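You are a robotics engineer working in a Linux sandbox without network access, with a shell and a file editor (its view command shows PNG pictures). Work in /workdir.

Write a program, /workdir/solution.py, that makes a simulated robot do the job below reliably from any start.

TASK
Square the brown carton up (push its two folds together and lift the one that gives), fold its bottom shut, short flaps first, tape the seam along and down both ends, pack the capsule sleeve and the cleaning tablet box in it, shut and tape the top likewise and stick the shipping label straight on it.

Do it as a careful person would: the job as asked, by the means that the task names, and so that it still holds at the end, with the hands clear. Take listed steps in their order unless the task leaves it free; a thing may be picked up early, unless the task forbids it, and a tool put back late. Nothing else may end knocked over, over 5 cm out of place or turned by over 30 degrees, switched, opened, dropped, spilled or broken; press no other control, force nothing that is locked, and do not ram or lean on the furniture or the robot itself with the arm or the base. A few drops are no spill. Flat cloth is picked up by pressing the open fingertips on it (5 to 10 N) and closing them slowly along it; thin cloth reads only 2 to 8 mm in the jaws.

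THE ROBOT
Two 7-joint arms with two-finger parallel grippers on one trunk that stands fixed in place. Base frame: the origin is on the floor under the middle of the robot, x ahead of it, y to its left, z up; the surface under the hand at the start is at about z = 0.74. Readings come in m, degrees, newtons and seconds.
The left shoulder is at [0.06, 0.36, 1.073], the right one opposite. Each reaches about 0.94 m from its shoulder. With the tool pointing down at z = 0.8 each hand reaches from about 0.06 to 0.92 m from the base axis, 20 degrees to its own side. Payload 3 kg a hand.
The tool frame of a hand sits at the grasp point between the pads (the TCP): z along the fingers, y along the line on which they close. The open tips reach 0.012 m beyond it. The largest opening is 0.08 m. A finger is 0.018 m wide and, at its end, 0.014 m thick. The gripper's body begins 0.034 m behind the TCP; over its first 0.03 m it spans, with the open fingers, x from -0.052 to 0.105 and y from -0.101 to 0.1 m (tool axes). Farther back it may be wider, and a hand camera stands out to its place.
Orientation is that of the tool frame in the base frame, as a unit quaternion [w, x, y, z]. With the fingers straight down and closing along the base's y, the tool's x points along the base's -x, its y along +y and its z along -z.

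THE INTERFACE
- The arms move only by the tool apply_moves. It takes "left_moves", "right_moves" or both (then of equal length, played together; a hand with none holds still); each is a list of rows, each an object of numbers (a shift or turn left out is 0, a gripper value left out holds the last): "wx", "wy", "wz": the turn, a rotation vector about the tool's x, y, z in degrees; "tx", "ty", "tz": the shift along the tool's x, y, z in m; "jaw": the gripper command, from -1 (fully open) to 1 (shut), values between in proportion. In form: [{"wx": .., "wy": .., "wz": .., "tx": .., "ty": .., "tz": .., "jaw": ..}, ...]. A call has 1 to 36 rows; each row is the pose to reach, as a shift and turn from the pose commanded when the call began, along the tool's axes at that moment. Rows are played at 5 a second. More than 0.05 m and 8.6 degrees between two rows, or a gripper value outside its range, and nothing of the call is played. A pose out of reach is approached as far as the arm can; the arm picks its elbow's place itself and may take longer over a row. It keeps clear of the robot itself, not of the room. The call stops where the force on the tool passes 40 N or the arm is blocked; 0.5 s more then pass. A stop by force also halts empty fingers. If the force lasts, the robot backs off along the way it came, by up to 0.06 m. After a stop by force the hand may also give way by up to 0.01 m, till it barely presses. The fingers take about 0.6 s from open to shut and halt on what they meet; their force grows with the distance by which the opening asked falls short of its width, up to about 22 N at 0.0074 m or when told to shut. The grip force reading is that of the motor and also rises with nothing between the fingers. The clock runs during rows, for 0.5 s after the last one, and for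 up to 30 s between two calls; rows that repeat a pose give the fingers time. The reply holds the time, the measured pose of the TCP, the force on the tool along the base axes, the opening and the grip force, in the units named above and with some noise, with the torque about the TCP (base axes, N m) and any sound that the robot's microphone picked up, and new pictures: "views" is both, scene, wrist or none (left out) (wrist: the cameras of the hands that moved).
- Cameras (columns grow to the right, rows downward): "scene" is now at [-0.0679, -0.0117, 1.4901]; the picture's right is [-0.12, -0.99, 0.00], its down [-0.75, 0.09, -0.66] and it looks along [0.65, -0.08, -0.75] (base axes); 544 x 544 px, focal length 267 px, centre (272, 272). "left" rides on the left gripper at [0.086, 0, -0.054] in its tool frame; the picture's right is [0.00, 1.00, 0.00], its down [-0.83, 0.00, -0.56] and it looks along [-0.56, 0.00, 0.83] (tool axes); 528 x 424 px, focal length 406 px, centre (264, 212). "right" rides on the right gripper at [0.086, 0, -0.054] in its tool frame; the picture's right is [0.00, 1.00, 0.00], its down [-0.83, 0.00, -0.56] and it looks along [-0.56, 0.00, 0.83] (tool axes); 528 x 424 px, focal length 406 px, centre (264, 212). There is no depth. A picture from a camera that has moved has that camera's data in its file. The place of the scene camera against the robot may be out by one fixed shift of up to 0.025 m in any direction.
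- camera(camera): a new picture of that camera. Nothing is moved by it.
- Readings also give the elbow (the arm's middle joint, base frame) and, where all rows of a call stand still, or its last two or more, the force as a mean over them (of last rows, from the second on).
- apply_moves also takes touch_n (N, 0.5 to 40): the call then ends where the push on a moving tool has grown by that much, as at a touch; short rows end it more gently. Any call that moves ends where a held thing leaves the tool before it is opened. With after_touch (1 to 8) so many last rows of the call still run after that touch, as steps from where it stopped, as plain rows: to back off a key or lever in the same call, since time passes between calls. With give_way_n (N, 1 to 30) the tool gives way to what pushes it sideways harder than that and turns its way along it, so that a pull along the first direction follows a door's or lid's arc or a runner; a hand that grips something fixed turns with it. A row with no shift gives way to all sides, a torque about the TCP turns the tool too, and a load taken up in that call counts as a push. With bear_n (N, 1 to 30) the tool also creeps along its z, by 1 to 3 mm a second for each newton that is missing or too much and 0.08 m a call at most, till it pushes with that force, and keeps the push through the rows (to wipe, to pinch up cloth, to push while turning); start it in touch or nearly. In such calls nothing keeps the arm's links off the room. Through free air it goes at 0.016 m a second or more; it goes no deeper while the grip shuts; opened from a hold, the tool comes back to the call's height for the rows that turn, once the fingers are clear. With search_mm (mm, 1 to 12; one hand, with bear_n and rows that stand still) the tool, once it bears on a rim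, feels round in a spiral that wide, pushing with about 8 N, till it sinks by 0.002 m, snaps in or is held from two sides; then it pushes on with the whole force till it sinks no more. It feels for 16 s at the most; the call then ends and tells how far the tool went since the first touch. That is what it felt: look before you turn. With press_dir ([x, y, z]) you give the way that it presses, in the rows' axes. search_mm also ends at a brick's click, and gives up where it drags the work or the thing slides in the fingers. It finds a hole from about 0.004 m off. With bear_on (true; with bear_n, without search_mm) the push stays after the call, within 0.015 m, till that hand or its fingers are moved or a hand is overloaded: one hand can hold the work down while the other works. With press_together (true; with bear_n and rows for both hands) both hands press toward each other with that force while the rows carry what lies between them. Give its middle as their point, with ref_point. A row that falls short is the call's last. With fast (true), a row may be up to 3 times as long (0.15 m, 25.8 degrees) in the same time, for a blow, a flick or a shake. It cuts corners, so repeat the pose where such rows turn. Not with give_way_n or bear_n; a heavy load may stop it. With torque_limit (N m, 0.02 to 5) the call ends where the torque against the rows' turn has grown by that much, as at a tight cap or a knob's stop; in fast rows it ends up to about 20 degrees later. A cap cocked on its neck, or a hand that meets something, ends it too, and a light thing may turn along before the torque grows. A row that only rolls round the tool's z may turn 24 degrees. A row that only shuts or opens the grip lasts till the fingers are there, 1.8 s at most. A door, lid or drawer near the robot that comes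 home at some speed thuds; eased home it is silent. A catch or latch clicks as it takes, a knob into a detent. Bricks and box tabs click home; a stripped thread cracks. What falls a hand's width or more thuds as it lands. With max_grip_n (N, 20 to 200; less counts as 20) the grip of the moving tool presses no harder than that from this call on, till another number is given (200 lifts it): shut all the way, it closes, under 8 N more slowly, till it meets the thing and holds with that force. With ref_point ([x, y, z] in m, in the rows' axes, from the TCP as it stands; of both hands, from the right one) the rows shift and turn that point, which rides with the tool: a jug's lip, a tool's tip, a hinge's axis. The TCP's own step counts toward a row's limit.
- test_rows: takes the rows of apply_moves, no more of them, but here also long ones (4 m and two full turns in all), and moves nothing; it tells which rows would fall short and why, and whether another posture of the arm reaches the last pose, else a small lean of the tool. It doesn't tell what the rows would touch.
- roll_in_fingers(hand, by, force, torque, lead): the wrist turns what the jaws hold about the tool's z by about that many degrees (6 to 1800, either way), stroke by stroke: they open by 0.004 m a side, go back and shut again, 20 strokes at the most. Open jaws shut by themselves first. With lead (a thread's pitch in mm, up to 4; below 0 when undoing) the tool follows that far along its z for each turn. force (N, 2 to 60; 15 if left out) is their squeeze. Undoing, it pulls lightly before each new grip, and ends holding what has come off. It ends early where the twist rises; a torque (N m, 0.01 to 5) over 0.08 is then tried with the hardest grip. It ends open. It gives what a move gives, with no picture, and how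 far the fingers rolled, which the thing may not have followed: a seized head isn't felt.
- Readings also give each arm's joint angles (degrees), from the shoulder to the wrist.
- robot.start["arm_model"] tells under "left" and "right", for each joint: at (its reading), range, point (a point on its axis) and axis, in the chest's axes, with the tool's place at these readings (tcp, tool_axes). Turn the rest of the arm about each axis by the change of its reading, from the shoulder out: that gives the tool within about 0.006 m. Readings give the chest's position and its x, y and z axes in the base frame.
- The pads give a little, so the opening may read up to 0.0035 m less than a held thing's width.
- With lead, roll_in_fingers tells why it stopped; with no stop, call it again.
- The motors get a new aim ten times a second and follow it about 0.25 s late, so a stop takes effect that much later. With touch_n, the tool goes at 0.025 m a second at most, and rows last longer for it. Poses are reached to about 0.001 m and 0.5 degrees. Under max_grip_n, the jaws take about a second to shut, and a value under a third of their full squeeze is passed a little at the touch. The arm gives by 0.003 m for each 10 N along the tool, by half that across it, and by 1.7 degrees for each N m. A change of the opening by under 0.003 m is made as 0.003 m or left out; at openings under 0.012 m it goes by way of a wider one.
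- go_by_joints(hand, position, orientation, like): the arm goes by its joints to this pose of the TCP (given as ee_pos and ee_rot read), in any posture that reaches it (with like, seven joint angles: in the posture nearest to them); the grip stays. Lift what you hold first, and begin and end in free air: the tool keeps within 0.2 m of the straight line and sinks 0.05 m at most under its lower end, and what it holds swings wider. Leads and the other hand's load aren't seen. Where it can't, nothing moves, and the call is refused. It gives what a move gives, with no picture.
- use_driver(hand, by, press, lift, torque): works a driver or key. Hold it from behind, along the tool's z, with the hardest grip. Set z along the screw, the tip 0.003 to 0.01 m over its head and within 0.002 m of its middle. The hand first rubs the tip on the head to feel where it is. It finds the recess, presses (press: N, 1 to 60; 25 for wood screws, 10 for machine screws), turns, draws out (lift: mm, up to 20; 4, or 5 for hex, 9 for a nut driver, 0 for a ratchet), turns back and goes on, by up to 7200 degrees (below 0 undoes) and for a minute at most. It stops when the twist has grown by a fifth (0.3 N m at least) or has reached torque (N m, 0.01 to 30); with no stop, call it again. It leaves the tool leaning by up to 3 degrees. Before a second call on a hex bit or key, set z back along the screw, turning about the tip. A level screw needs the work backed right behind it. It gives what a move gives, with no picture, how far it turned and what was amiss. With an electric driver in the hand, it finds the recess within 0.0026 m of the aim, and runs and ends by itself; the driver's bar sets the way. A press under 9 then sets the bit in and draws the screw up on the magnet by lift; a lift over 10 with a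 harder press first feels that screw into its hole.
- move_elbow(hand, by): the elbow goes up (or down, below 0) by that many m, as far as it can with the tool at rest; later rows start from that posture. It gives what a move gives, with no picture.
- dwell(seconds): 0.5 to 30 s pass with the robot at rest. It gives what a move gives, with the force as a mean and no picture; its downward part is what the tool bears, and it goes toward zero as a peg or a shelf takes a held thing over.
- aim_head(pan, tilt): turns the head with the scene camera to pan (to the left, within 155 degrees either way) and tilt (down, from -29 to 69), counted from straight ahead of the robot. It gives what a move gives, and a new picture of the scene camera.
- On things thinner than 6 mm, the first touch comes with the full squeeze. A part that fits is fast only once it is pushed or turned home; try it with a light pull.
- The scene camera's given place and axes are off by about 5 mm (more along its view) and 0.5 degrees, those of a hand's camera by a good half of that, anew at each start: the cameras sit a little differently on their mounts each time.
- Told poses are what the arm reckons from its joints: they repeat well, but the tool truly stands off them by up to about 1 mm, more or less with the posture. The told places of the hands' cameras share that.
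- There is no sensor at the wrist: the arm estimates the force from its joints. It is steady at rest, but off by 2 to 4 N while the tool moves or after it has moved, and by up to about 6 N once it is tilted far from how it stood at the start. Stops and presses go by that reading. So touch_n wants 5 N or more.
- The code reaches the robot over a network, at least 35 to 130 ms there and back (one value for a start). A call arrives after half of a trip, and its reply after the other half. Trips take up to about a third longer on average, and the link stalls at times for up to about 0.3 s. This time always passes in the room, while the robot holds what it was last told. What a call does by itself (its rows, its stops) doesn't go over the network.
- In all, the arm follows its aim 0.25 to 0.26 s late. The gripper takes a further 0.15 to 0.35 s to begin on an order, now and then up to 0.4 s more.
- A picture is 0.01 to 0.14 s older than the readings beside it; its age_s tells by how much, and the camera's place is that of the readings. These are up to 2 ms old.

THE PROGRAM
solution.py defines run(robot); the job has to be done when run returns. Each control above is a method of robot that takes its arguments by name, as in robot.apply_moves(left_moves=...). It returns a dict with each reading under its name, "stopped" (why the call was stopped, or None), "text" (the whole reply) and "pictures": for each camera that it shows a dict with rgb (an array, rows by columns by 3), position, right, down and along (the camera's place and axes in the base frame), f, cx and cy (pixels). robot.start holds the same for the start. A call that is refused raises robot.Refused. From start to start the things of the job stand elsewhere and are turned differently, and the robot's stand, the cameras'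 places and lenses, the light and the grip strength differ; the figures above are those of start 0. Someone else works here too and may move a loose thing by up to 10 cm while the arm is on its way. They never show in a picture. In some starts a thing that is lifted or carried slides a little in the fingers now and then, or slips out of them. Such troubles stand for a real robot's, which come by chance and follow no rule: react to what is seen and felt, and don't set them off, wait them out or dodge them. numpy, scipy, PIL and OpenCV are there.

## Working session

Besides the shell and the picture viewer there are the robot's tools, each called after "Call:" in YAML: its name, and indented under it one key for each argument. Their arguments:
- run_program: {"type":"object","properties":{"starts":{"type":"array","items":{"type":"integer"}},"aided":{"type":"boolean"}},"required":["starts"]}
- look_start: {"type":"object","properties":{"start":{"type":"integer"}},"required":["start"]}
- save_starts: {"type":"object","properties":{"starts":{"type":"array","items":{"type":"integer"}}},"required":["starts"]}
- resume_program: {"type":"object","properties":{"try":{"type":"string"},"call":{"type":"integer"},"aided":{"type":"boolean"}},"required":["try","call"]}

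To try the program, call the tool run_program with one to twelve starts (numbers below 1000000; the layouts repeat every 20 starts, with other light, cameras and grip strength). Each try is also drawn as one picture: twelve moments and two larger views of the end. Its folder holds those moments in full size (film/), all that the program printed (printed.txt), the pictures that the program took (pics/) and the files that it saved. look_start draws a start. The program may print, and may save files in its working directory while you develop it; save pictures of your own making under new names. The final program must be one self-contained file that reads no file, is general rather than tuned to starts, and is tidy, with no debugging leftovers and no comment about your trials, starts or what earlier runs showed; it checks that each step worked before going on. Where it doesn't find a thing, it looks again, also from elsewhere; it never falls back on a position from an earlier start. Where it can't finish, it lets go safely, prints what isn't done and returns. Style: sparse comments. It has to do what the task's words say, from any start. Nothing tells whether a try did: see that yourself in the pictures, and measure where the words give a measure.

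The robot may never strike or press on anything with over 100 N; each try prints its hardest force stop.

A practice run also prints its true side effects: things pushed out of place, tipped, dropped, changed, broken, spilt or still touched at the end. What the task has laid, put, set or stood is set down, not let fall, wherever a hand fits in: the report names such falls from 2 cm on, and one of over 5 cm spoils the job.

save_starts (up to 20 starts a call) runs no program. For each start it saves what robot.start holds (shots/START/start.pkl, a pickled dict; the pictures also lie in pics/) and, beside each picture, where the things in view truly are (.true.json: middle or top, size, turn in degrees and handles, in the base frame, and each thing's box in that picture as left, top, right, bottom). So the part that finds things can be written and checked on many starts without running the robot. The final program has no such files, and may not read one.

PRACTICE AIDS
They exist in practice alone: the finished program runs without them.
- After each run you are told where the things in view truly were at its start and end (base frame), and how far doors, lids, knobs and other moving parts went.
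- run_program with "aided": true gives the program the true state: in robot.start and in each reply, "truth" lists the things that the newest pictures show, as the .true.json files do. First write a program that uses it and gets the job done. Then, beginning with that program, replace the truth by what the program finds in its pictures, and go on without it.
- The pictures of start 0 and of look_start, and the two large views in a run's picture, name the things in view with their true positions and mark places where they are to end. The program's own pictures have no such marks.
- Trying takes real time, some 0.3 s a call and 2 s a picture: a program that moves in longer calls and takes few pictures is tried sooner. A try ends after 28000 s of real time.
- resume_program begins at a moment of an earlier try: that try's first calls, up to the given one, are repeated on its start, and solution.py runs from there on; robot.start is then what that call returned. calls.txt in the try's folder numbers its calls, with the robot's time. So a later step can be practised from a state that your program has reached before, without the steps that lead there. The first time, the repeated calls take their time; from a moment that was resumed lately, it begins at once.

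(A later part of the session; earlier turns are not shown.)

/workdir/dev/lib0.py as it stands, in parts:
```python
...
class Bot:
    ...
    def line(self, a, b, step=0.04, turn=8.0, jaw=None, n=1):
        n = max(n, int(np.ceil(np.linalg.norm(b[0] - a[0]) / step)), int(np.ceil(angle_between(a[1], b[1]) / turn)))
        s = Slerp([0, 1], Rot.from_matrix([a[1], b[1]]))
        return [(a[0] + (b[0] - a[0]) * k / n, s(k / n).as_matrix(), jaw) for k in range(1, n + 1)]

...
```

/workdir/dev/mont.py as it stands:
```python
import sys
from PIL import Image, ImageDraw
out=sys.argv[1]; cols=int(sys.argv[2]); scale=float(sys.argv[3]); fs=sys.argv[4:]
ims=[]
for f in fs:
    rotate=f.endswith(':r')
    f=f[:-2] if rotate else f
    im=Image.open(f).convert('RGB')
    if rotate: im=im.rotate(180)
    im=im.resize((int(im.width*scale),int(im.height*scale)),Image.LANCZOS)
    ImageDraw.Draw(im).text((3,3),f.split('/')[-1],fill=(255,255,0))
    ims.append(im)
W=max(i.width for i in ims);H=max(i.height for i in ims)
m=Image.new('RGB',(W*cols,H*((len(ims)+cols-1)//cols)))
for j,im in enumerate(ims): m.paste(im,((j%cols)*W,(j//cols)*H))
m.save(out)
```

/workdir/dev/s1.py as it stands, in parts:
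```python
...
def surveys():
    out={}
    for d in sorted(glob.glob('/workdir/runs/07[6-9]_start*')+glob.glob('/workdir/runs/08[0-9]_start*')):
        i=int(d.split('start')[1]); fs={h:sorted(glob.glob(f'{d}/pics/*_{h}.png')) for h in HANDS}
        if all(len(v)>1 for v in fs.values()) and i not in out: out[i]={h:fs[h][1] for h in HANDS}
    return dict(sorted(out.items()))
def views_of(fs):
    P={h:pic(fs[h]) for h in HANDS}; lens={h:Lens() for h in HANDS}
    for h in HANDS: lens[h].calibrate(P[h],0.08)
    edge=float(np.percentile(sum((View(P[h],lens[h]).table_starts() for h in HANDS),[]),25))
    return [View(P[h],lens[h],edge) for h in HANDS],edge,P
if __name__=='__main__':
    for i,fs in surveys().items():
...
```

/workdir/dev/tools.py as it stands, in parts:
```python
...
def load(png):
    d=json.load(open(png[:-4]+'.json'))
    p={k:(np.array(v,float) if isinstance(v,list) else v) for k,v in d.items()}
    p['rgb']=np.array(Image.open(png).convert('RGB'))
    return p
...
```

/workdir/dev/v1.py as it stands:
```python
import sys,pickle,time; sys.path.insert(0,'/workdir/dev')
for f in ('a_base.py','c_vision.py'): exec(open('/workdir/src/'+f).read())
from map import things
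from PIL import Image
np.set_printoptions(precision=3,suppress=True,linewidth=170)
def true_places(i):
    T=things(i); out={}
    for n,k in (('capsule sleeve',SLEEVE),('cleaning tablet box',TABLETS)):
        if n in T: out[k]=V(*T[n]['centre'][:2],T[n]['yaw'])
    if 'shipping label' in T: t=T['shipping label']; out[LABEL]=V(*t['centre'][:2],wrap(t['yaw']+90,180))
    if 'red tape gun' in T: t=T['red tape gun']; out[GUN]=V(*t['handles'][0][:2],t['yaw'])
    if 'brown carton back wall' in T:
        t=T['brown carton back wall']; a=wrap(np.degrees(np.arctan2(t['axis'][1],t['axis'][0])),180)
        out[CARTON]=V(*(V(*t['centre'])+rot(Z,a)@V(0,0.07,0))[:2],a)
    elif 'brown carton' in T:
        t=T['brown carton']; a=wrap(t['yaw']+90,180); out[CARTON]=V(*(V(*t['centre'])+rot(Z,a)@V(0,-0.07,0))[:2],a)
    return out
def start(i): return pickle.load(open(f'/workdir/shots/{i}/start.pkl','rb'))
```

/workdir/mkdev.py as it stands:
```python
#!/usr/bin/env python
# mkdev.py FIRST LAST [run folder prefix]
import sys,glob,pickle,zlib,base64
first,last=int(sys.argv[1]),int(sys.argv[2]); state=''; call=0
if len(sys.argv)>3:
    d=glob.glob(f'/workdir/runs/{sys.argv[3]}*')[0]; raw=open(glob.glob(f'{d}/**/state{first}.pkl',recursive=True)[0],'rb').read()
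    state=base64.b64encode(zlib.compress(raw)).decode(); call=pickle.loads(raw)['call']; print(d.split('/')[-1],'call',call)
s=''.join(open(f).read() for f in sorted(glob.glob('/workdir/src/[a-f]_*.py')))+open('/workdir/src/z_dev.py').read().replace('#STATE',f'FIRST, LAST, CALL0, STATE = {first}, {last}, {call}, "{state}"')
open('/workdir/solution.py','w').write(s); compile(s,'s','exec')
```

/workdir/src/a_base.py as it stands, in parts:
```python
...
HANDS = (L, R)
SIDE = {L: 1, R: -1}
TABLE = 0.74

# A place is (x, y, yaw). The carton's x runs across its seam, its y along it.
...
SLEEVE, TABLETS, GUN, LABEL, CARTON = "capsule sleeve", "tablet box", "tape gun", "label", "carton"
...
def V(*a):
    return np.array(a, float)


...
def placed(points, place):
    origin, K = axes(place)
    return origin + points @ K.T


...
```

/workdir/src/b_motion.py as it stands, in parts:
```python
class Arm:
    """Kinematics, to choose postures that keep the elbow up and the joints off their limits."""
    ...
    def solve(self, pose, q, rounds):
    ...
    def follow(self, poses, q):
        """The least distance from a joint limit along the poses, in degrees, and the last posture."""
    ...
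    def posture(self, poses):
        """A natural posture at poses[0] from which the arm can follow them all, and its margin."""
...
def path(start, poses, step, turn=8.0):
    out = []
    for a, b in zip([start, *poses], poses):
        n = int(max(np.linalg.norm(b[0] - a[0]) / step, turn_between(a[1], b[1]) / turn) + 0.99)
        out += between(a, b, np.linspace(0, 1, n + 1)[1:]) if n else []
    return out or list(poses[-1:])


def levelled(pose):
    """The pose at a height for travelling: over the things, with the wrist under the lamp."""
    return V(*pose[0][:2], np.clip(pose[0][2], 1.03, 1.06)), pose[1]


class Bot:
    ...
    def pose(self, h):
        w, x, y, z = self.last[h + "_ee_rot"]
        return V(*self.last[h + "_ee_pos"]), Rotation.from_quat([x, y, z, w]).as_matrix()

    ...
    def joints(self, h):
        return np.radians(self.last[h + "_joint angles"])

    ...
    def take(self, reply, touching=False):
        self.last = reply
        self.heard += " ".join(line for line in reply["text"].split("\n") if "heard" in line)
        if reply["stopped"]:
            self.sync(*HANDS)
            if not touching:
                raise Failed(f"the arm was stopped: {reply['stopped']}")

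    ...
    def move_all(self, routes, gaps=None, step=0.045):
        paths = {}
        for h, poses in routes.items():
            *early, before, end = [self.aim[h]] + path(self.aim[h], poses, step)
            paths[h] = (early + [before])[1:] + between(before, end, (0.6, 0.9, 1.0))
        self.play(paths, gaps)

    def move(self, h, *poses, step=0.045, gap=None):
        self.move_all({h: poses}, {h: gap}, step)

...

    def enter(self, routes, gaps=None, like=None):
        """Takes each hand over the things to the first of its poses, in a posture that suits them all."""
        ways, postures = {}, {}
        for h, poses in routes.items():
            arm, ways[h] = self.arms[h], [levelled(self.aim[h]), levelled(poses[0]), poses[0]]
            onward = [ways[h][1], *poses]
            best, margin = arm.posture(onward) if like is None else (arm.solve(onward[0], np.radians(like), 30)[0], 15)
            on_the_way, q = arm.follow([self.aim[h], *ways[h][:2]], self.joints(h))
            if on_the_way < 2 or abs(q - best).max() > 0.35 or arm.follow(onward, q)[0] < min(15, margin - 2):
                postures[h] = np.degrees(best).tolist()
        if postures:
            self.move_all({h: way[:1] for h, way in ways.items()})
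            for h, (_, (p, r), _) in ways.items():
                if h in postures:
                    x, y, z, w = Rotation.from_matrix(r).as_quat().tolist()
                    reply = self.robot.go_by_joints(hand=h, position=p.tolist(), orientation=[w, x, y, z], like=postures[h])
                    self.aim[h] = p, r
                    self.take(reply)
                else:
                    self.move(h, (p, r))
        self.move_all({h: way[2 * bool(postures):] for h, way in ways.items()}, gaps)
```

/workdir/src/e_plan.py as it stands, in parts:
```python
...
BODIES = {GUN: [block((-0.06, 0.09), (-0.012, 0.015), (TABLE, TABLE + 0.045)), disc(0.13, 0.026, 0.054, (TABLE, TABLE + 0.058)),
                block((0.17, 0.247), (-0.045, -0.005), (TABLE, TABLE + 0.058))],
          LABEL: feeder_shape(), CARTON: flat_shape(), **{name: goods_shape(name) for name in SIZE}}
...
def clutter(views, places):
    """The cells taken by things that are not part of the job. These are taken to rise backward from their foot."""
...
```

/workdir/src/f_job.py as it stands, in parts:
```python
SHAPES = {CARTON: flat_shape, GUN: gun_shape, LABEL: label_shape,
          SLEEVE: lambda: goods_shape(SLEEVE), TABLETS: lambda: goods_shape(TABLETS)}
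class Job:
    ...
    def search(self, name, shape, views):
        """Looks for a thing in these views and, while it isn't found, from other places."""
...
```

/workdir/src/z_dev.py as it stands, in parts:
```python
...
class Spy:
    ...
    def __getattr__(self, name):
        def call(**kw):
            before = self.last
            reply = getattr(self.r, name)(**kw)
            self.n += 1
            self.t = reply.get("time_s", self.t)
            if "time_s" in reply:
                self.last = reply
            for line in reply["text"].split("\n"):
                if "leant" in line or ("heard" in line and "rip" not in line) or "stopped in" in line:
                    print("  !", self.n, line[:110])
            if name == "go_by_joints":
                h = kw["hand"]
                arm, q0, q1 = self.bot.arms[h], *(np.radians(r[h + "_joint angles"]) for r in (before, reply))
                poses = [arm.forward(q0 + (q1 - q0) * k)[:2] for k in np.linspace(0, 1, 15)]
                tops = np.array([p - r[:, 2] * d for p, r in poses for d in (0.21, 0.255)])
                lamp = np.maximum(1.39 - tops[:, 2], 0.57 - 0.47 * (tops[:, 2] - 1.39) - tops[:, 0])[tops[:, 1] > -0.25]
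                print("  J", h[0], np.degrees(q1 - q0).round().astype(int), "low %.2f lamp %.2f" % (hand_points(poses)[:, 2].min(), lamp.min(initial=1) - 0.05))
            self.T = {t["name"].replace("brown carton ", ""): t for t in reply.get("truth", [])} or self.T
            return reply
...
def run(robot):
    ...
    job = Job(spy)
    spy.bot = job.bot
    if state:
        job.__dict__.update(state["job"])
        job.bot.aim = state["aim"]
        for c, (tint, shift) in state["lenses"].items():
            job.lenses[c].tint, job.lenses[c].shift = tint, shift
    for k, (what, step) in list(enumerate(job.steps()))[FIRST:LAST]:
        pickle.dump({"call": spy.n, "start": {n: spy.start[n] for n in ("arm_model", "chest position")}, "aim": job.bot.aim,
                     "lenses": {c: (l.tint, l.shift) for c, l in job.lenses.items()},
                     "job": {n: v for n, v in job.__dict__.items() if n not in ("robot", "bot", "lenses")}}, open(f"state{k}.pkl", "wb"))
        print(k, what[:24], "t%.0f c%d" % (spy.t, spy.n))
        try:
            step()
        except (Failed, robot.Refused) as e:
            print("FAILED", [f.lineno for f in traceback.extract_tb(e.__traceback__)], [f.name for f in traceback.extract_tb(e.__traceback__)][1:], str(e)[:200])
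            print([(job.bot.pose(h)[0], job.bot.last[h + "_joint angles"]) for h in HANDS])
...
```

Call:
run_program:
  starts: [9]
  aided: true

```text
start 9: the program ran to its end; ended at 198 s after 72 calls; force stops 0; side effects: none; picture: runs/081_start9/film.png
truly, at the start (base frame, m): capsule sleeve middle [0.553, -0.036, 0.76], turned -96.0 degrees; brown carton inside top [0.35, -0.05, 0.813], turned -90.0 degrees; cleaning tablet box middle [0.594, -0.161, 0.757], turned -174.0 degrees; shipping label middle [0.545, 0.21, 0.815], turned -90.0 degrees; label feeder middle [0.571, 0.21, 0.777], turned -90.0 degrees; leaflet middle [0.769, -0.12, 0.873], turned -90.0 degrees; long dark post middle [0.565, 0.405, 0.832], turned -90.0 degrees; brown carton back top flap middle [0.481, -0.19, 0.751], turned to 0.0 degrees (shut 90.0, open 0.0); long dark post middle [0.565, 0.455, 0.832], turned -90.0 degrees; red tape gun middle [0.459, -0.426, 0.769], turned 10.0 degrees; brown carton back wall middle [0.395, -0.19, 0.751], turned to 178.0 degrees (shut 90.0, open 0.0); brown carton left top flap middle [0.477, -0.02, 0.748], turned to 0.0 degrees (shut 90.0, open 0.0); short pale post middle [0.565, 0.505, 0.818], turned -90.0 degrees; brown carton left wall middle [0.395, -0.02, 0.748], turned to 2.0 degrees (shut 90.0, open 0.0); post rack middle [0.565, 0.48, 0.758], turned -90.0 degrees; brass thumb nut middle [0.485, 0.465, 0.75], turned -90.0 degrees
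truly, at the end (base frame, m): brown carton middle [0.359, -0.112, 0.861], turned -86.0 degrees; capsule sleeve middle [0.441, 0.259, 0.76], turned -90.0 degrees; brown carton inside top [0.43, -0.107, 0.906], turned -86.0 degrees; cleaning tablet box middle [0.741, -0.399, 0.757], turned -149.0 degrees; shipping label middle [0.545, 0.21, 0.815], turned -90.0 degrees; brown carton front bottom flap middle [0.359, -0.112, 0.948], turned to 0.1 degrees (shut 90.0, open 0.0); brown carton left bottom flap middle [0.423, -0.008, 0.944], turned to -0.0 degrees (shut 90.0, open 0.0); brown carton right bottom flap middle [0.437, -0.211, 0.944], turned to 0.0 degrees (shut 90.0, open 0.0); brown carton back bottom flap middle [0.502, -0.107, 0.948], turned to 0.0 degrees (shut 90.0, open 0.0); red tape gun middle [0.459, -0.426, 0.769], turned 10.0 degrees; brown carton right wall middle [0.437, -0.211, 0.861], turned to 88.0 degrees (shut 90.0, open 0.0); folded orange t-shirt middle [0.472, -0.635, 0.791], turned -90.0 degrees; brown carton left wall middle [0.423, -0.008, 0.861], turned to 88.0 degrees (shut 90.0, open 0.0); folded orange t-shirt middle [0.472, -0.64, 0.771], turned -89.0 degrees; folded orange t-shirt middle [0.471, -0.633, 0.75], turned -91.0 degrees; brown carton back wall middle [0.502, -0.107, 0.861], turned to 92.0 degrees (shut 90.0, open 0.0)
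truly, parts that move: brown carton back top flap turns from 90 (shut) to 0 (open) degrees: 0 at the start, 0 to 0 on the way, 0 at the end; brown carton back wall turns from 90 (shut) to 0 (open) degrees: 178 at the start, 47.7 to 178 on the way, 92 at the end; brown carton left top flap turns from 90 (shut) to 0 (open) degrees: 0 at the start, 0 to 0 on the way, -0 at the end; brown carton left wall turns from 90 (shut) to 0 (open) degrees: 2 at the start, 2 to 132.3 on the way, 88 at the end; brown carton right wall turns from 90 (shut) to 0 (open) degrees: 2 at the start, 2 to 88.5 on the way, 88 at the end; brown carton right bottom flap turns from 90 (shut) to 0 (open) degrees: -0 at the start, -0 to -0 on the way, 0 at the end; brown carton back bottom flap turns from 90 (shut) to 0 (open) degrees: 0 at the start, 0 to 0 on the way, 0 at the end; brown carton front top flap turns from 90 (shut) to 0 (open) degrees: 0 at the start, 0 to 0.1 on the way, 0.1 at the end
0 look the table over t0 c0
  edge 0.230 bench [ 0.43 -0.11  4.  ] flat [ 0.4   -0.075  5.   ]
1 make room t4 c3
  cap 0.553 -0.035 [84.1] m0.94 err -0 1 0.1 
  tab 0.593 -0.161 [6.5] m0.97 err -1 -0 0.5 
  J r [  11  -15   -6   30  -32  -54 -154] low 1.01 lamp 0.06
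2 lay the carton ready t66 c27
  J r [ 63 -78 -79  39  36  28 178] low 0.92 lamp 0.95
  car 0.394 -0.120 [0.2] m0.95 err -1 -0 0.2 bb0 bt0 bw178 lb0 lt0 lw2
  J r [45 17  8 -9  3 -9 50] low 1.02 lamp 0.14
  J r [-45 -23 -12  14  -5   9 -49] low 1.02 lamp 0.12
  car 0.401 -0.077 [4.3] m0.95 err -1 0 0.3 bb0 bt0 bw178 lb0 lt0 lw2
3 square the carton up t101 c44
  ! 46 stopped in row 9 (left hand): the force on the tool changed by as much as was asked; the commanded pose now li
  table 0.0007 stopped in row 9 (left hand): the force 
  push 0.0150 [-2 18  0]
  J l [ 172  -56 -134  -35   19   23  103] low 0.84 lamp 0.16
  car 0.401 -0.069 [4.5 0.4] m0.97 err 0 1 -0.0 bb0 bt0 bw92 lb-0 lt-0 lw88
4 stand it on its top t169 c64
  squeeze [-2  4  1] [ 1 -3  0]
  down [-2  3  2] [ 2 -4  2]
  car 0.432 -0.108 [2.7] m0.79 err 2 2 -1.3 bb0 bw92 lb-0 lw88
```

```bash
cd /workdir && sed -i 's/print("  J", h\[0\], np.degrees(q1 - q0).round().astype(int), /print("  J", h[0], *np.degrees(q0).round().astype(int), ">", *np.degrees(q1).round().astype(int), /' src/z_dev.py && ./mkdev.py 5 9 081_start9
```

```text
081_start9 call 72
```

Call:
resume_program:
  try: "081_start9"
  call: 72
  aided: true

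```text
start 9: the program ran to its end; ended at 256 s after 17 calls; force stops 0; side effects: none; picture: runs/082_start9/film.png
truly, at the start (base frame, m): capsule sleeve middle [0.553, -0.036, 0.76], turned -96.0 degrees; brown carton inside top [0.35, -0.05, 0.813], turned -90.0 degrees; cleaning tablet box middle [0.594, -0.161, 0.757], turned -174.0 degrees; shipping label middle [0.545, 0.21, 0.815], turned -90.0 degrees; label feeder middle [0.571, 0.21, 0.777], turned -90.0 degrees; leaflet middle [0.769, -0.12, 0.873], turned -90.0 degrees; long dark post middle [0.565, 0.405, 0.832], turned -90.0 degrees; brown carton back top flap middle [0.481, -0.19, 0.751], turned to 0.0 degrees (shut 90.0, open 0.0); long dark post middle [0.565, 0.455, 0.832], turned -90.0 degrees; red tape gun middle [0.459, -0.426, 0.769], turned 10.0 degrees; brown carton back wall middle [0.395, -0.19, 0.751], turned to 178.0 degrees (shut 90.0, open 0.0); brown carton left top flap middle [0.477, -0.02, 0.748], turned to 0.0 degrees (shut 90.0, open 0.0); short pale post middle [0.565, 0.505, 0.818], turned -90.0 degrees; brown carton left wall middle [0.395, -0.02, 0.748], turned to 2.0 degrees (shut 90.0, open 0.0); post rack middle [0.565, 0.48, 0.758], turned -90.0 degrees; brass thumb nut middle [0.485, 0.465, 0.75], turned -90.0 degrees
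truly, at the end (base frame, m): brown carton middle [0.358, -0.11, 0.861], turned -86.0 degrees; capsule sleeve middle [0.441, 0.259, 0.76], turned -90.0 degrees; brown carton inside top [0.429, -0.104, 0.906], turned -86.0 degrees; cleaning tablet box middle [0.741, -0.399, 0.757], turned -149.0 degrees; shipping label middle [0.545, 0.21, 0.815], turned -90.0 degrees; brown carton front bottom flap middle [0.358, -0.11, 0.948], turned to 0.1 degrees (shut 90.0, open 0.0); brown carton left bottom flap middle [0.423, -0.041, 0.909], turned to 89.0 degrees (shut 90.0, open 0.0); brown carton back bottom flap middle [0.501, -0.103, 0.948], turned to 0.0 degrees (shut 90.0, open 0.0); brown carton right bottom flap middle [0.436, -0.172, 0.907], turned to 92.4 degrees (shut 90.0, open 0.0); brown carton left wall middle [0.422, -0.005, 0.861], turned to 88.0 degrees (shut 90.0, open 0.0); brown carton back wall middle [0.501, -0.103, 0.861], turned to 92.0 degrees (shut 90.0, open 0.0); brown carton right wall middle [0.437, -0.208, 0.861], turned to 88.0 degrees (shut 90.0, open 0.0); brown carton front top flap middle [0.358, -0.11, 0.775], turned to 0.8 degrees (shut 90.0, open 0.0); red tape gun middle [0.459, -0.426, 0.769], turned 10.0 degrees; brown carton back top flap middle [0.501, -0.103, 0.775], turned to 0.3 degrees (shut 90.0, open 0.0); brown carton right top flap middle [0.437, -0.208, 0.779], turned to 0.0 degrees (shut 90.0, open 0.0)
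truly, parts that move: brown carton back top flap turns from 90 (shut) to 0 (open) degrees: 0 at the start, -0.1 to 0.3 on the way, 0.3 at the end; brown carton back wall turns from 90 (shut) to 0 (open) degrees: 178 at the start, 47.7 to 178 on the way, 92 at the end; brown carton left top flap turns from 90 (shut) to 0 (open) degrees: 0 at the start, 0 to 0 on the way, -0 at the end; brown carton left wall turns from 90 (shut) to 0 (open) degrees: 2 at the start, 2 to 132.3 on the way, 88 at the end; brown carton back bottom flap turns from 90 (shut) to 0 (open) degrees: 0 at the start, 0 to 0 on the way, 0 at the end; brown carton left bottom flap turns from 90 (shut) to 0 (open) degrees: 0 at the start, 0 to 146.8 on the way, 89 at the end; brown carton front bottom flap turns from 90 (shut) to 0 (open) degrees: 0 at the start, 0 to 0.1 on the way, 0.1 at the end; brown carton right bottom flap turns from 90 (shut) to 0 (open) degrees: 0 at the start, 0 to 152.1 on the way, 92.4 at the end
5 fold the bottom's short  t0 c72
  J r 1 -40 -17 156 -12 64 -7 > 2 -24 -3 153 39 61 -26 low 1.00 lamp 0.95
  bent [-1 -4  2] [-1  3  5]
  car 0.431 -0.106 [3.6 0.4] m0.89 err 2 1 -0.6 bb0 bw92 lb89 lw88
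6 fold the bottom's long f t254 c86
FAILED [1224, 1119, 996, 979, 250, 1141, 68, 54] ['<lambda>', 'fold_long_flaps', 'bend', 'enter', 'call', 'call', '_answer'] it found no way there; nothing moved
[(array([ 0.354, -0.06 ,  1.06 ]), [54.9, -2.8, -4.7, 123.2, 16.8, 65.0, 38.5]), (array([ 0.38, -0.46,  1.06]), [-15.7, -38.6, -1.5, 156.1, -1.2, 62.1, -16.6])]
```

```bash
cd /workdir && python - <<'EOF'
p='/workdir/src/b_motion.py'; s=open(p).read()
old=s[s.index('    def enter(self'):]
new='''    def turn_joints(self, h, pose, posture):
        x, y, z, w = Rotation.from_matrix(pose[1]).as_quat().tolist()
        reply = self.robot.go_by_joints(hand=h, position=pose[0].tolist(), orientation=[w, x, y, z], like=np.degrees(posture).tolist())
        self.aim[h] = pose
        self.take(reply)

    def enter(self, routes, gaps=None, like=None):
        """Takes each hand over the things to the first of its poses, in a posture that suits them all."""
        ways = {}
        for h in sorted(routes, key=lambda h: abs(self.aim[h][0][1] - MIDDLE)):
            arm, poses = self.arms[h], [levelled(routes[h][0]), *routes[h]]
            x, y, z = poses[0][0]
            aside = V(min(x, 0.5), MIDDLE + SIDE[h] * max(0.2, SIDE[h] * (y - MIDDLE)), z), poses[0][1]
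            way = [levelled(self.aim[h])] + [aside] * (len(routes) > 1)
            best, margin = arm.posture(poses) if like is None else (arm.solve(poses[0], np.radians(like), 30)[0], 15)
            on_the_way, q = arm.follow([self.aim[h], *way, poses[0]], self.joints(h))
            if on_the_way < 2 or abs(q - best).max() > 0.35 or arm.follow(poses, q)[0] < min(15, margin - 2):
                self.move(h, way[0])
                self.turn_joints(h, aside, arm.follow([poses[0], aside], best)[1])
                way = []
            elif len(routes) > 1:
                self.move(h, *way)
                way = []
            ways[h] = way + poses[:2]
        self.move_all(ways, gaps)


'''
s=s.replace(old,new)
open(p,'w').write(s)
p='/workdir/src/a_base.py'; s=open(p).read()
s=s.replace("TABLE = 0.74\n","TABLE, MIDDLE = 0.74, -0.08\n")
open(p,'w').write(s)
EOF
./mkdev.py 6 9 082_start9
```

```text
082_start9 call 86
```

Call:
resume_program:
  try: "082_start9"
  call: 86
  aided: true

```text
start 9: the program ran to its end; ended at 451 s after 78 calls; force stops 0; side effects: none; picture: runs/083_start9/film.png
truly, at the start (base frame, m): capsule sleeve middle [0.553, -0.036, 0.76], turned -96.0 degrees; brown carton inside top [0.35, -0.05, 0.813], turned -90.0 degrees; cleaning tablet box middle [0.594, -0.161, 0.757], turned -174.0 degrees; shipping label middle [0.545, 0.21, 0.815], turned -90.0 degrees; label feeder middle [0.571, 0.21, 0.777], turned -90.0 degrees; leaflet middle [0.769, -0.12, 0.873], turned -90.0 degrees; long dark post middle [0.565, 0.405, 0.832], turned -90.0 degrees; brown carton back top flap middle [0.481, -0.19, 0.751], turned to 0.0 degrees (shut 90.0, open 0.0); long dark post middle [0.565, 0.455, 0.832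], turned -90.0 degrees; red tape gun middle [0.459, -0.426, 0.769], turned 10.0 degrees; brown carton back wall middle [0.395, -0.19, 0.751], turned to 178.0 degrees (shut 90.0, open 0.0); brown carton left top flap middle [0.477, -0.02, 0.748], turned to 0.0 degrees (shut 90.0, open 0.0); short pale post middle [0.565, 0.505, 0.818], turned -90.0 degrees; brown carton left wall middle [0.395, -0.02, 0.748], turned to 2.0 degrees (shut 90.0, open 0.0); post rack middle [0.565, 0.48, 0.758], turned -90.0 degrees; brass thumb nut middle [0.485, 0.465, 0.75], turned -90.0 degrees
truly, at the end (base frame, m): brown carton middle [0.455, -0.108, 0.885], turned -90.0 degrees; capsule sleeve middle [0.441, 0.259, 0.76], turned -90.0 degrees; cleaning tablet box middle [0.741, -0.399, 0.757], turned -149.0 degrees; shipping label middle [0.545, 0.21, 0.815], turned -90.0 degrees; brown carton front bottom flap middle [0.506, -0.108, 0.85], turned to 90.3 degrees (shut 90.0, open 0.0); brown carton front top flap middle [0.369, -0.108, 0.885], turned to 0.4 degrees (shut 90.0, open 0.0); brown carton left wall middle [0.455, -0.009, 0.813], turned to 87.4 degrees (shut 90.0, open 0.0); long dark post middle [0.565, 0.405, 0.832], turned -90.0 degrees; brown carton right wall middle [0.455, -0.213, 0.814], turned to 87.4 degrees (shut 90.0, open 0.0); leaflet middle [0.78, -0.124, 0.873], turned -87.0 degrees; long dark post middle [0.565, 0.455, 0.832], turned -90.0 degrees; brown carton left top flap middle [0.373, -0.009, 0.813], turned to -0.0 degrees (shut 90.0, open 0.0); brass thumb nut middle [0.485, 0.41, 0.75], turned -90.0 degrees; brown carton back wall middle [0.455, -0.114, 0.742], turned to 92.6 degrees (shut 90.0, open 0.0); brown carton right top flap middle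 [0.373, -0.213, 0.814], turned to 0.0 degrees (shut 90.0, open 0.0); short pale post middle [0.565, 0.505, 0.818], turned -90.0 degrees
truly, parts that move: brown carton back top flap turns from 90 (shut) to 0 (open) degrees: 0 at the start, -0.1 to 1.6 on the way, 0.8 at the end; brown carton back wall turns from 90 (shut) to 0 (open) degrees: 178 at the start, 91.9 to 178 on the way, 92.6 at the end; brown carton left top flap turns from 90 (shut) to 0 (open) degrees: 0 at the start, 0 to 0 on the way, -0 at the end; brown carton left wall turns from 90 (shut) to 0 (open) degrees: 2 at the start, 2 to 88.1 on the way, 87.4 at the end; brown carton front bottom flap turns from 90 (shut) to 0 (open) degrees: 0.1 at the start, 0.1 to 90.3 on the way, 90.3 at the end; brown carton left bottom flap turns from 90 (shut) to 0 (open) degrees: -0 at the start, -0 to 146.8 on the way, 90.3 at the end; brown carton right bottom flap turns from 90 (shut) to 0 (open) degrees: 0 at the start, 0 to 152.1 on the way, 91.4 at the end; brown carton back bottom flap turns from 90 (shut) to 0 (open) degrees: 0 at the start, 0 to 90.4 on the way, 90.4 at the end
6 fold the bottom's long f t0 c86
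  J r -16 -39 -2 156 -1 62 -17 > 13 -2 -4 124 2 79 -175 low 1.02 lamp 0.95
  bent [-5  0  4] [3 0 6]
  J r 22 15 4 99 10 94 -160 > -16 -38 -1 156 -1 62 -17 low 1.05 lamp 0.02
  car 0.432 -0.103 [3.6] m0.92 err 0 3 0.3 bb52 bw92 lb89 lw88
7 tape the bottom t309 c101
  tap 0.368 -0.461 [10.5] m0.87 err -2 -2 0.5 
  J l 20 -44 -18 158 -14 65 12 > 61 -31 -33 157 -26 24 8 low 1.04 lamp 0.17
  hold [ 2 -1  9]
  roll [ 0.104 -0.05 ] [0 6 0] 
  roll [0.106 0.014] [2 0 1] heard: rip, rip
  roll [0.068 0.01 ] [ 1  2 15] heard: rip, ripheard: rip, rip
  roll [ -0.097  0.01 -141.  ] [1 2 6] : rip, ripheard: rip, rip, rip, rip, rip
  roll [ -0.108  -0.052 -141.  ] [ 1 -4  1] : rip, rip, rip, rip, ripheard: rip, rip
  ! 128 heard: snap
  roll [ -0.233  -0.052 -141.  ] [1 0 0]  rip, rip, ripheard: rip, ripheard: snap
8 turn the carton upright t391 c133
  J l 78 -4 -30 139 -17 17 21 > 37 -22 -5 142 13 68 24 low 1.01 lamp 0.13
  car 0.432 -0.102 [4.] m0.93 err -0 1 0.1 bb90 bw93 lb90 lw87
  squeeze [0 3 0] [ 0 -4  0]
  down [-1  2  2] [-1 -5  2]
  car 0.417 -0.108 [-18.4] m0.30 err ? bb90 lb90 lt-0 lw87
  J l 39 -6 -4 126 15 68 26 > -3 -42 2 158 2 64 -2 low 1.04 lamp 0.07
  J r -14 -38 -3 156 -2 62 -16 > 16 -8 -9 128 8 74 1 low 1.04 lamp 0.95
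FAILED [1228, 976, 821, 802] ['turn_upright', 'locate', 'search'] the carton wasn't found
[(array([0.38, 0.36, 1.06]), [-2.3, -41.6, 2.1, 158.0, 1.6, 63.6, -1.5]), (array([ 0.578, -0.095,  1.058]), [23.3, 12.7, 0.0, 102.4, 12.1, 76.0, 15.6])]
```

```bash
cd /workdir && ls runs/083_start9/film runs/083_start9/pics | tr '\n' ' '; python dev/mont.py /tmp/m.png 4 0.6 runs/083_start9/film/*.png
```

```text
runs/083_start9/film: 00_198s.png 01_216s.png 02_257s.png 03_274s.png 04_295s.png 05_313s.png 06_350s.png 07_368s.png 08_388s.png 09_409s.png 10_451s.png 11_451s.png  runs/083_start9/pics: 113_left.json 113_left.png 131_left.json 131_left.png 135_right.json 135_right.png 173_left.json 173_left.png 185_left.json 185_left.png 187_left.json 187_left.png 192_right.json 192_right.png 195_left.json 195_left.png 200_right.json 200_right.png 201_scene.json 201_scene.png 
```

View /tmp/m.png

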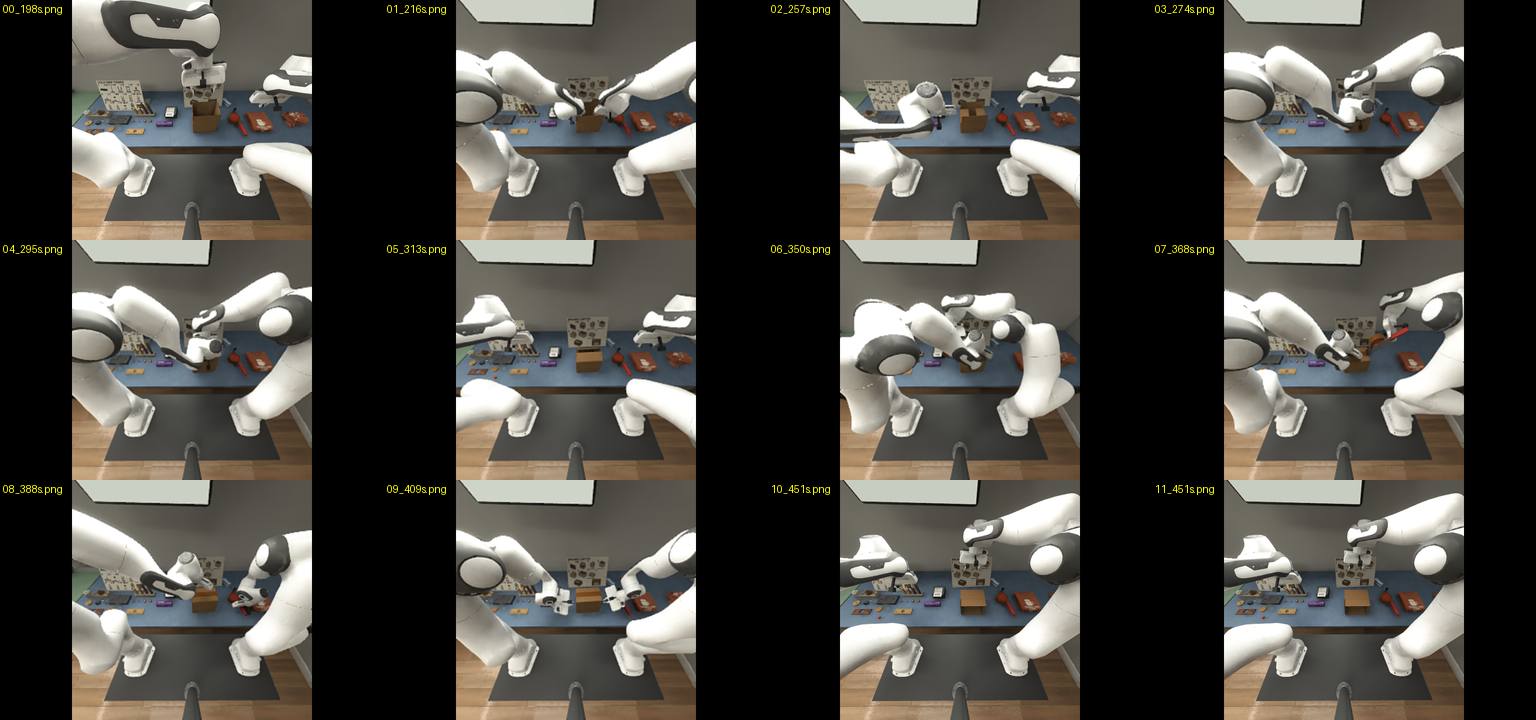

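```bash
cd /workdir && python - <<'EOF'
from PIL import Image, ImageDraw
import glob
fs=sorted(glob.glob('runs/081_start9/film/*.png'))[:8]+sorted(glob.glob('runs/083_start9/film/*.png'))[::3]
out=Image.new('RGB',(4*380,3*300))
for k,f in enumerate(fs):
    im=Image.open(f); w=im.width; c=im.crop((int(.4*w),int(.3*w),int(.78*w),int(.6*w))).resize((380,300),Image.BICUBIC); ImageDraw.Draw(c).text((3,3),f[5:8]+f[-9:],fill='yellow'); out.paste(c,(k%4*380,k//4*300))
out.save('/tmp/m.png')
EOF
```

```text
(no output)
```

View /tmp/m.png

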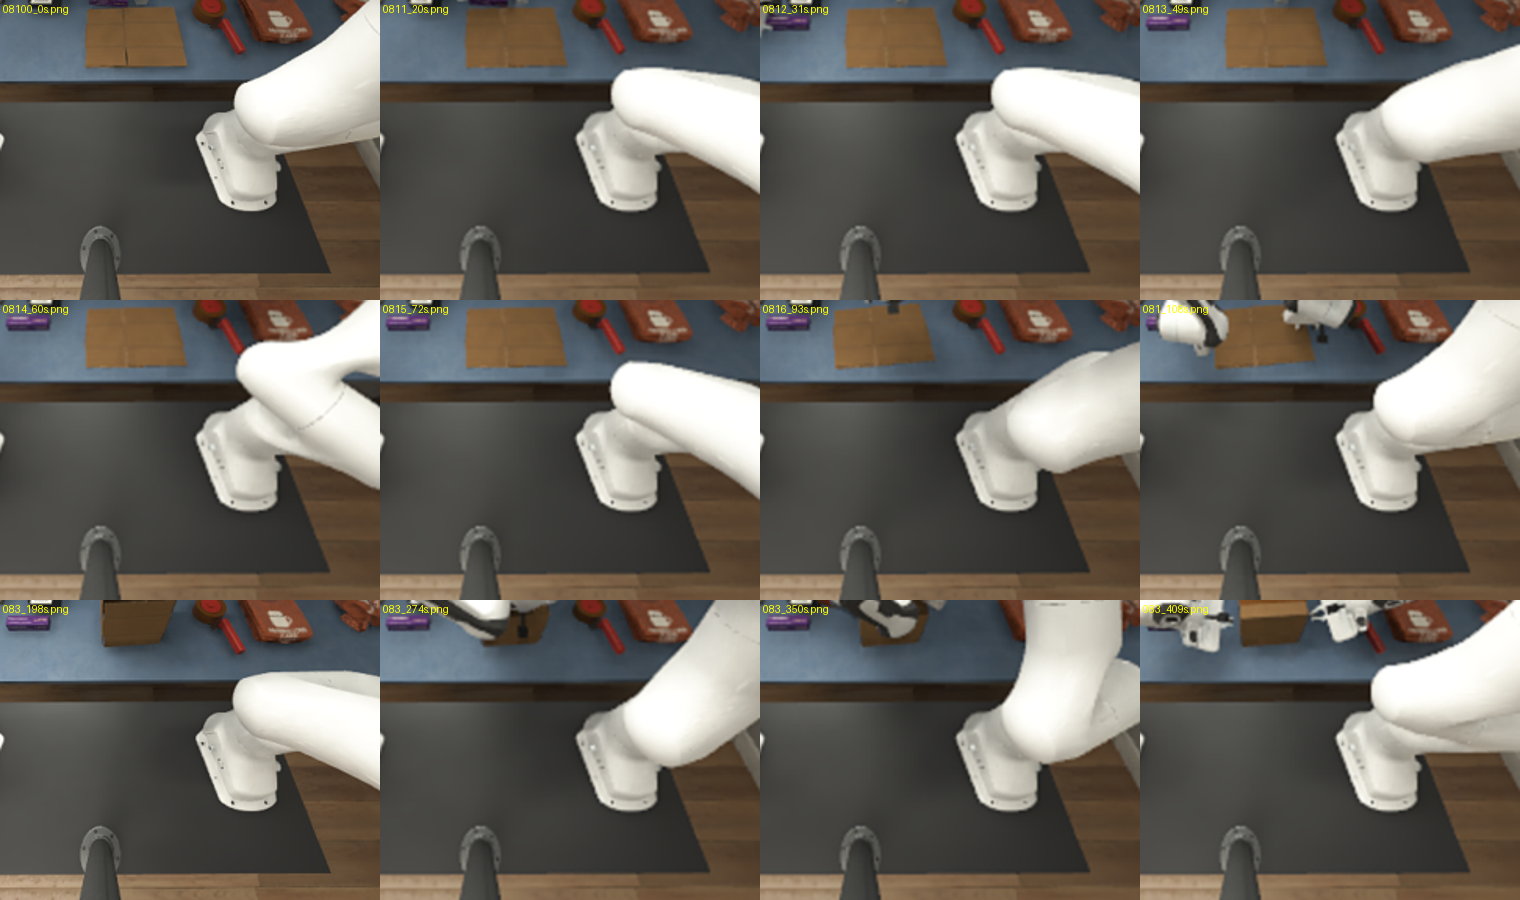

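```bash
cd /workdir && python - <<'EOF'
from PIL import Image, ImageDraw
import glob, numpy as np
fs=sorted(glob.glob('runs/081_start9/film/*.png'))[1:]+sorted(glob.glob('runs/083_start9/film/*.png'))
print(Image.open(fs[0]).size)
out=Image.new('RGB',(8*180,3*140))
for k,f in enumerate(fs):
    im=Image.open(f); w=im.height; c=im.crop((int(im.width/2-.08*w),int(.29*w),int(im.width/2+.22*w),int(.52*w))).resize((180,140),Image.BICUBIC); ImageDraw.Draw(c).text((3,3),f[5:8]+f[-9:],fill='yellow'); out.paste(c,(k%8*180,k//8*140))
out.save('/tmp/m.png')
EOF
```

```text
(640, 400)
```

View /tmp/m.png

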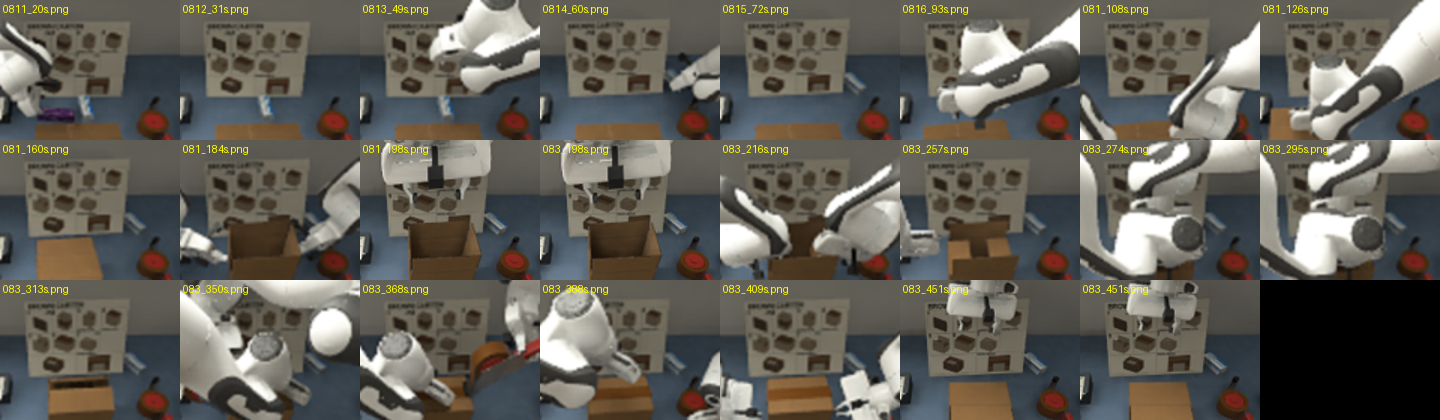

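```bash
cd /workdir && cat > dev/m1.py <<'EOF'
from s1 import *
s0=start(0); ARM={h:Arm(s0['arm_model'][h],np.array(s0['chest position'])) for h in HANDS}
class FakeBot: arms=ARM
def job_of(fs):
    views,edge,P=views_of(fs); j=Job.__new__(Job); j.edge=edge; j.bot=FakeBot()
    j.places={n:max((v.search(n,sh) for v in views),key=lambda r:r[0])[1] for n,sh in SHAPES.items()}
    j.clutter=clutter(views,j.places); j.views=views; return j
def cached(i,fs):
    f=f'/tmp/job{i}.pkl'; import os
    if not os.path.exists(f):
        j=job_of(fs); pickle.dump((j.edge,j.places,fs),open(f,'wb'))
    edge,places,_=pickle.load(open(f,'rb')); views,_,_=views_of(fs); j=Job.__new__(Job); j.edge=edge; j.bot=FakeBot(); j.places=places; j.clutter=clutter(views,places); return j
S_=3
def px(p): return np.int32(np.c_[(0.65-p[:,1])*100*S_,(0.95-p[:,0])*100*S_])
def base(j):
    h=j.clutter.sum(2); im=np.dstack([np.uint8(255-h*8)]*3)[::-1,::-1]; im=cv2.resize(im,None,fx=S_,fy=S_,interpolation=0)
    cv2.line(im,(0,int((0.95-j.edge)*100*S_)),(500,int((0.95-j.edge)*100*S_)),(0,0,255)); return im
COL={CARTON:(200,130,50),GUN:(220,0,0),LABEL:(0,160,0),SLEEVE:(160,0,200),TABLETS:(0,120,255)}
def draw(im,name,place,fill=True,parts=None):
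    for part in parts or BODIES[name]:
        c=cv2.convexHull(px(placed(part,place))); cv2.fillConvexPoly(im,c,COL[name]) if fill else cv2.polylines(im,[c],True,COL[name])
if __name__=='__main__':
    ims=[]
    for i,fs in surveys().items():
        j=cached(i,fs); im=base(j)
        for n,p in j.places.items(): draw(im,n,p)
        cv2.putText(im,str(i),(5,230),0,.6,(255,0,0)); ims.append(im)
    ims+=[ims[0]*0]*(-len(ims)%4); Image.fromarray(np.vstack([np.hstack(ims[k:k+4]) for k in range(0,len(ims),4)])).save('/tmp/m.png')
EOF
cd dev && sed -i "s#glob.glob('/workdir/runs/07\[6-9\]_start\*')+glob.glob('/workdir/runs/08\[0-9\]_start\*')#[d for d in glob.glob('/workdir/runs/*_start*') if int(d.split('/')[-1][:3])>=76 and glob.glob(d+'/state0.pkl')]#" s1.py && python m1.py
```

```text
(no output)
```

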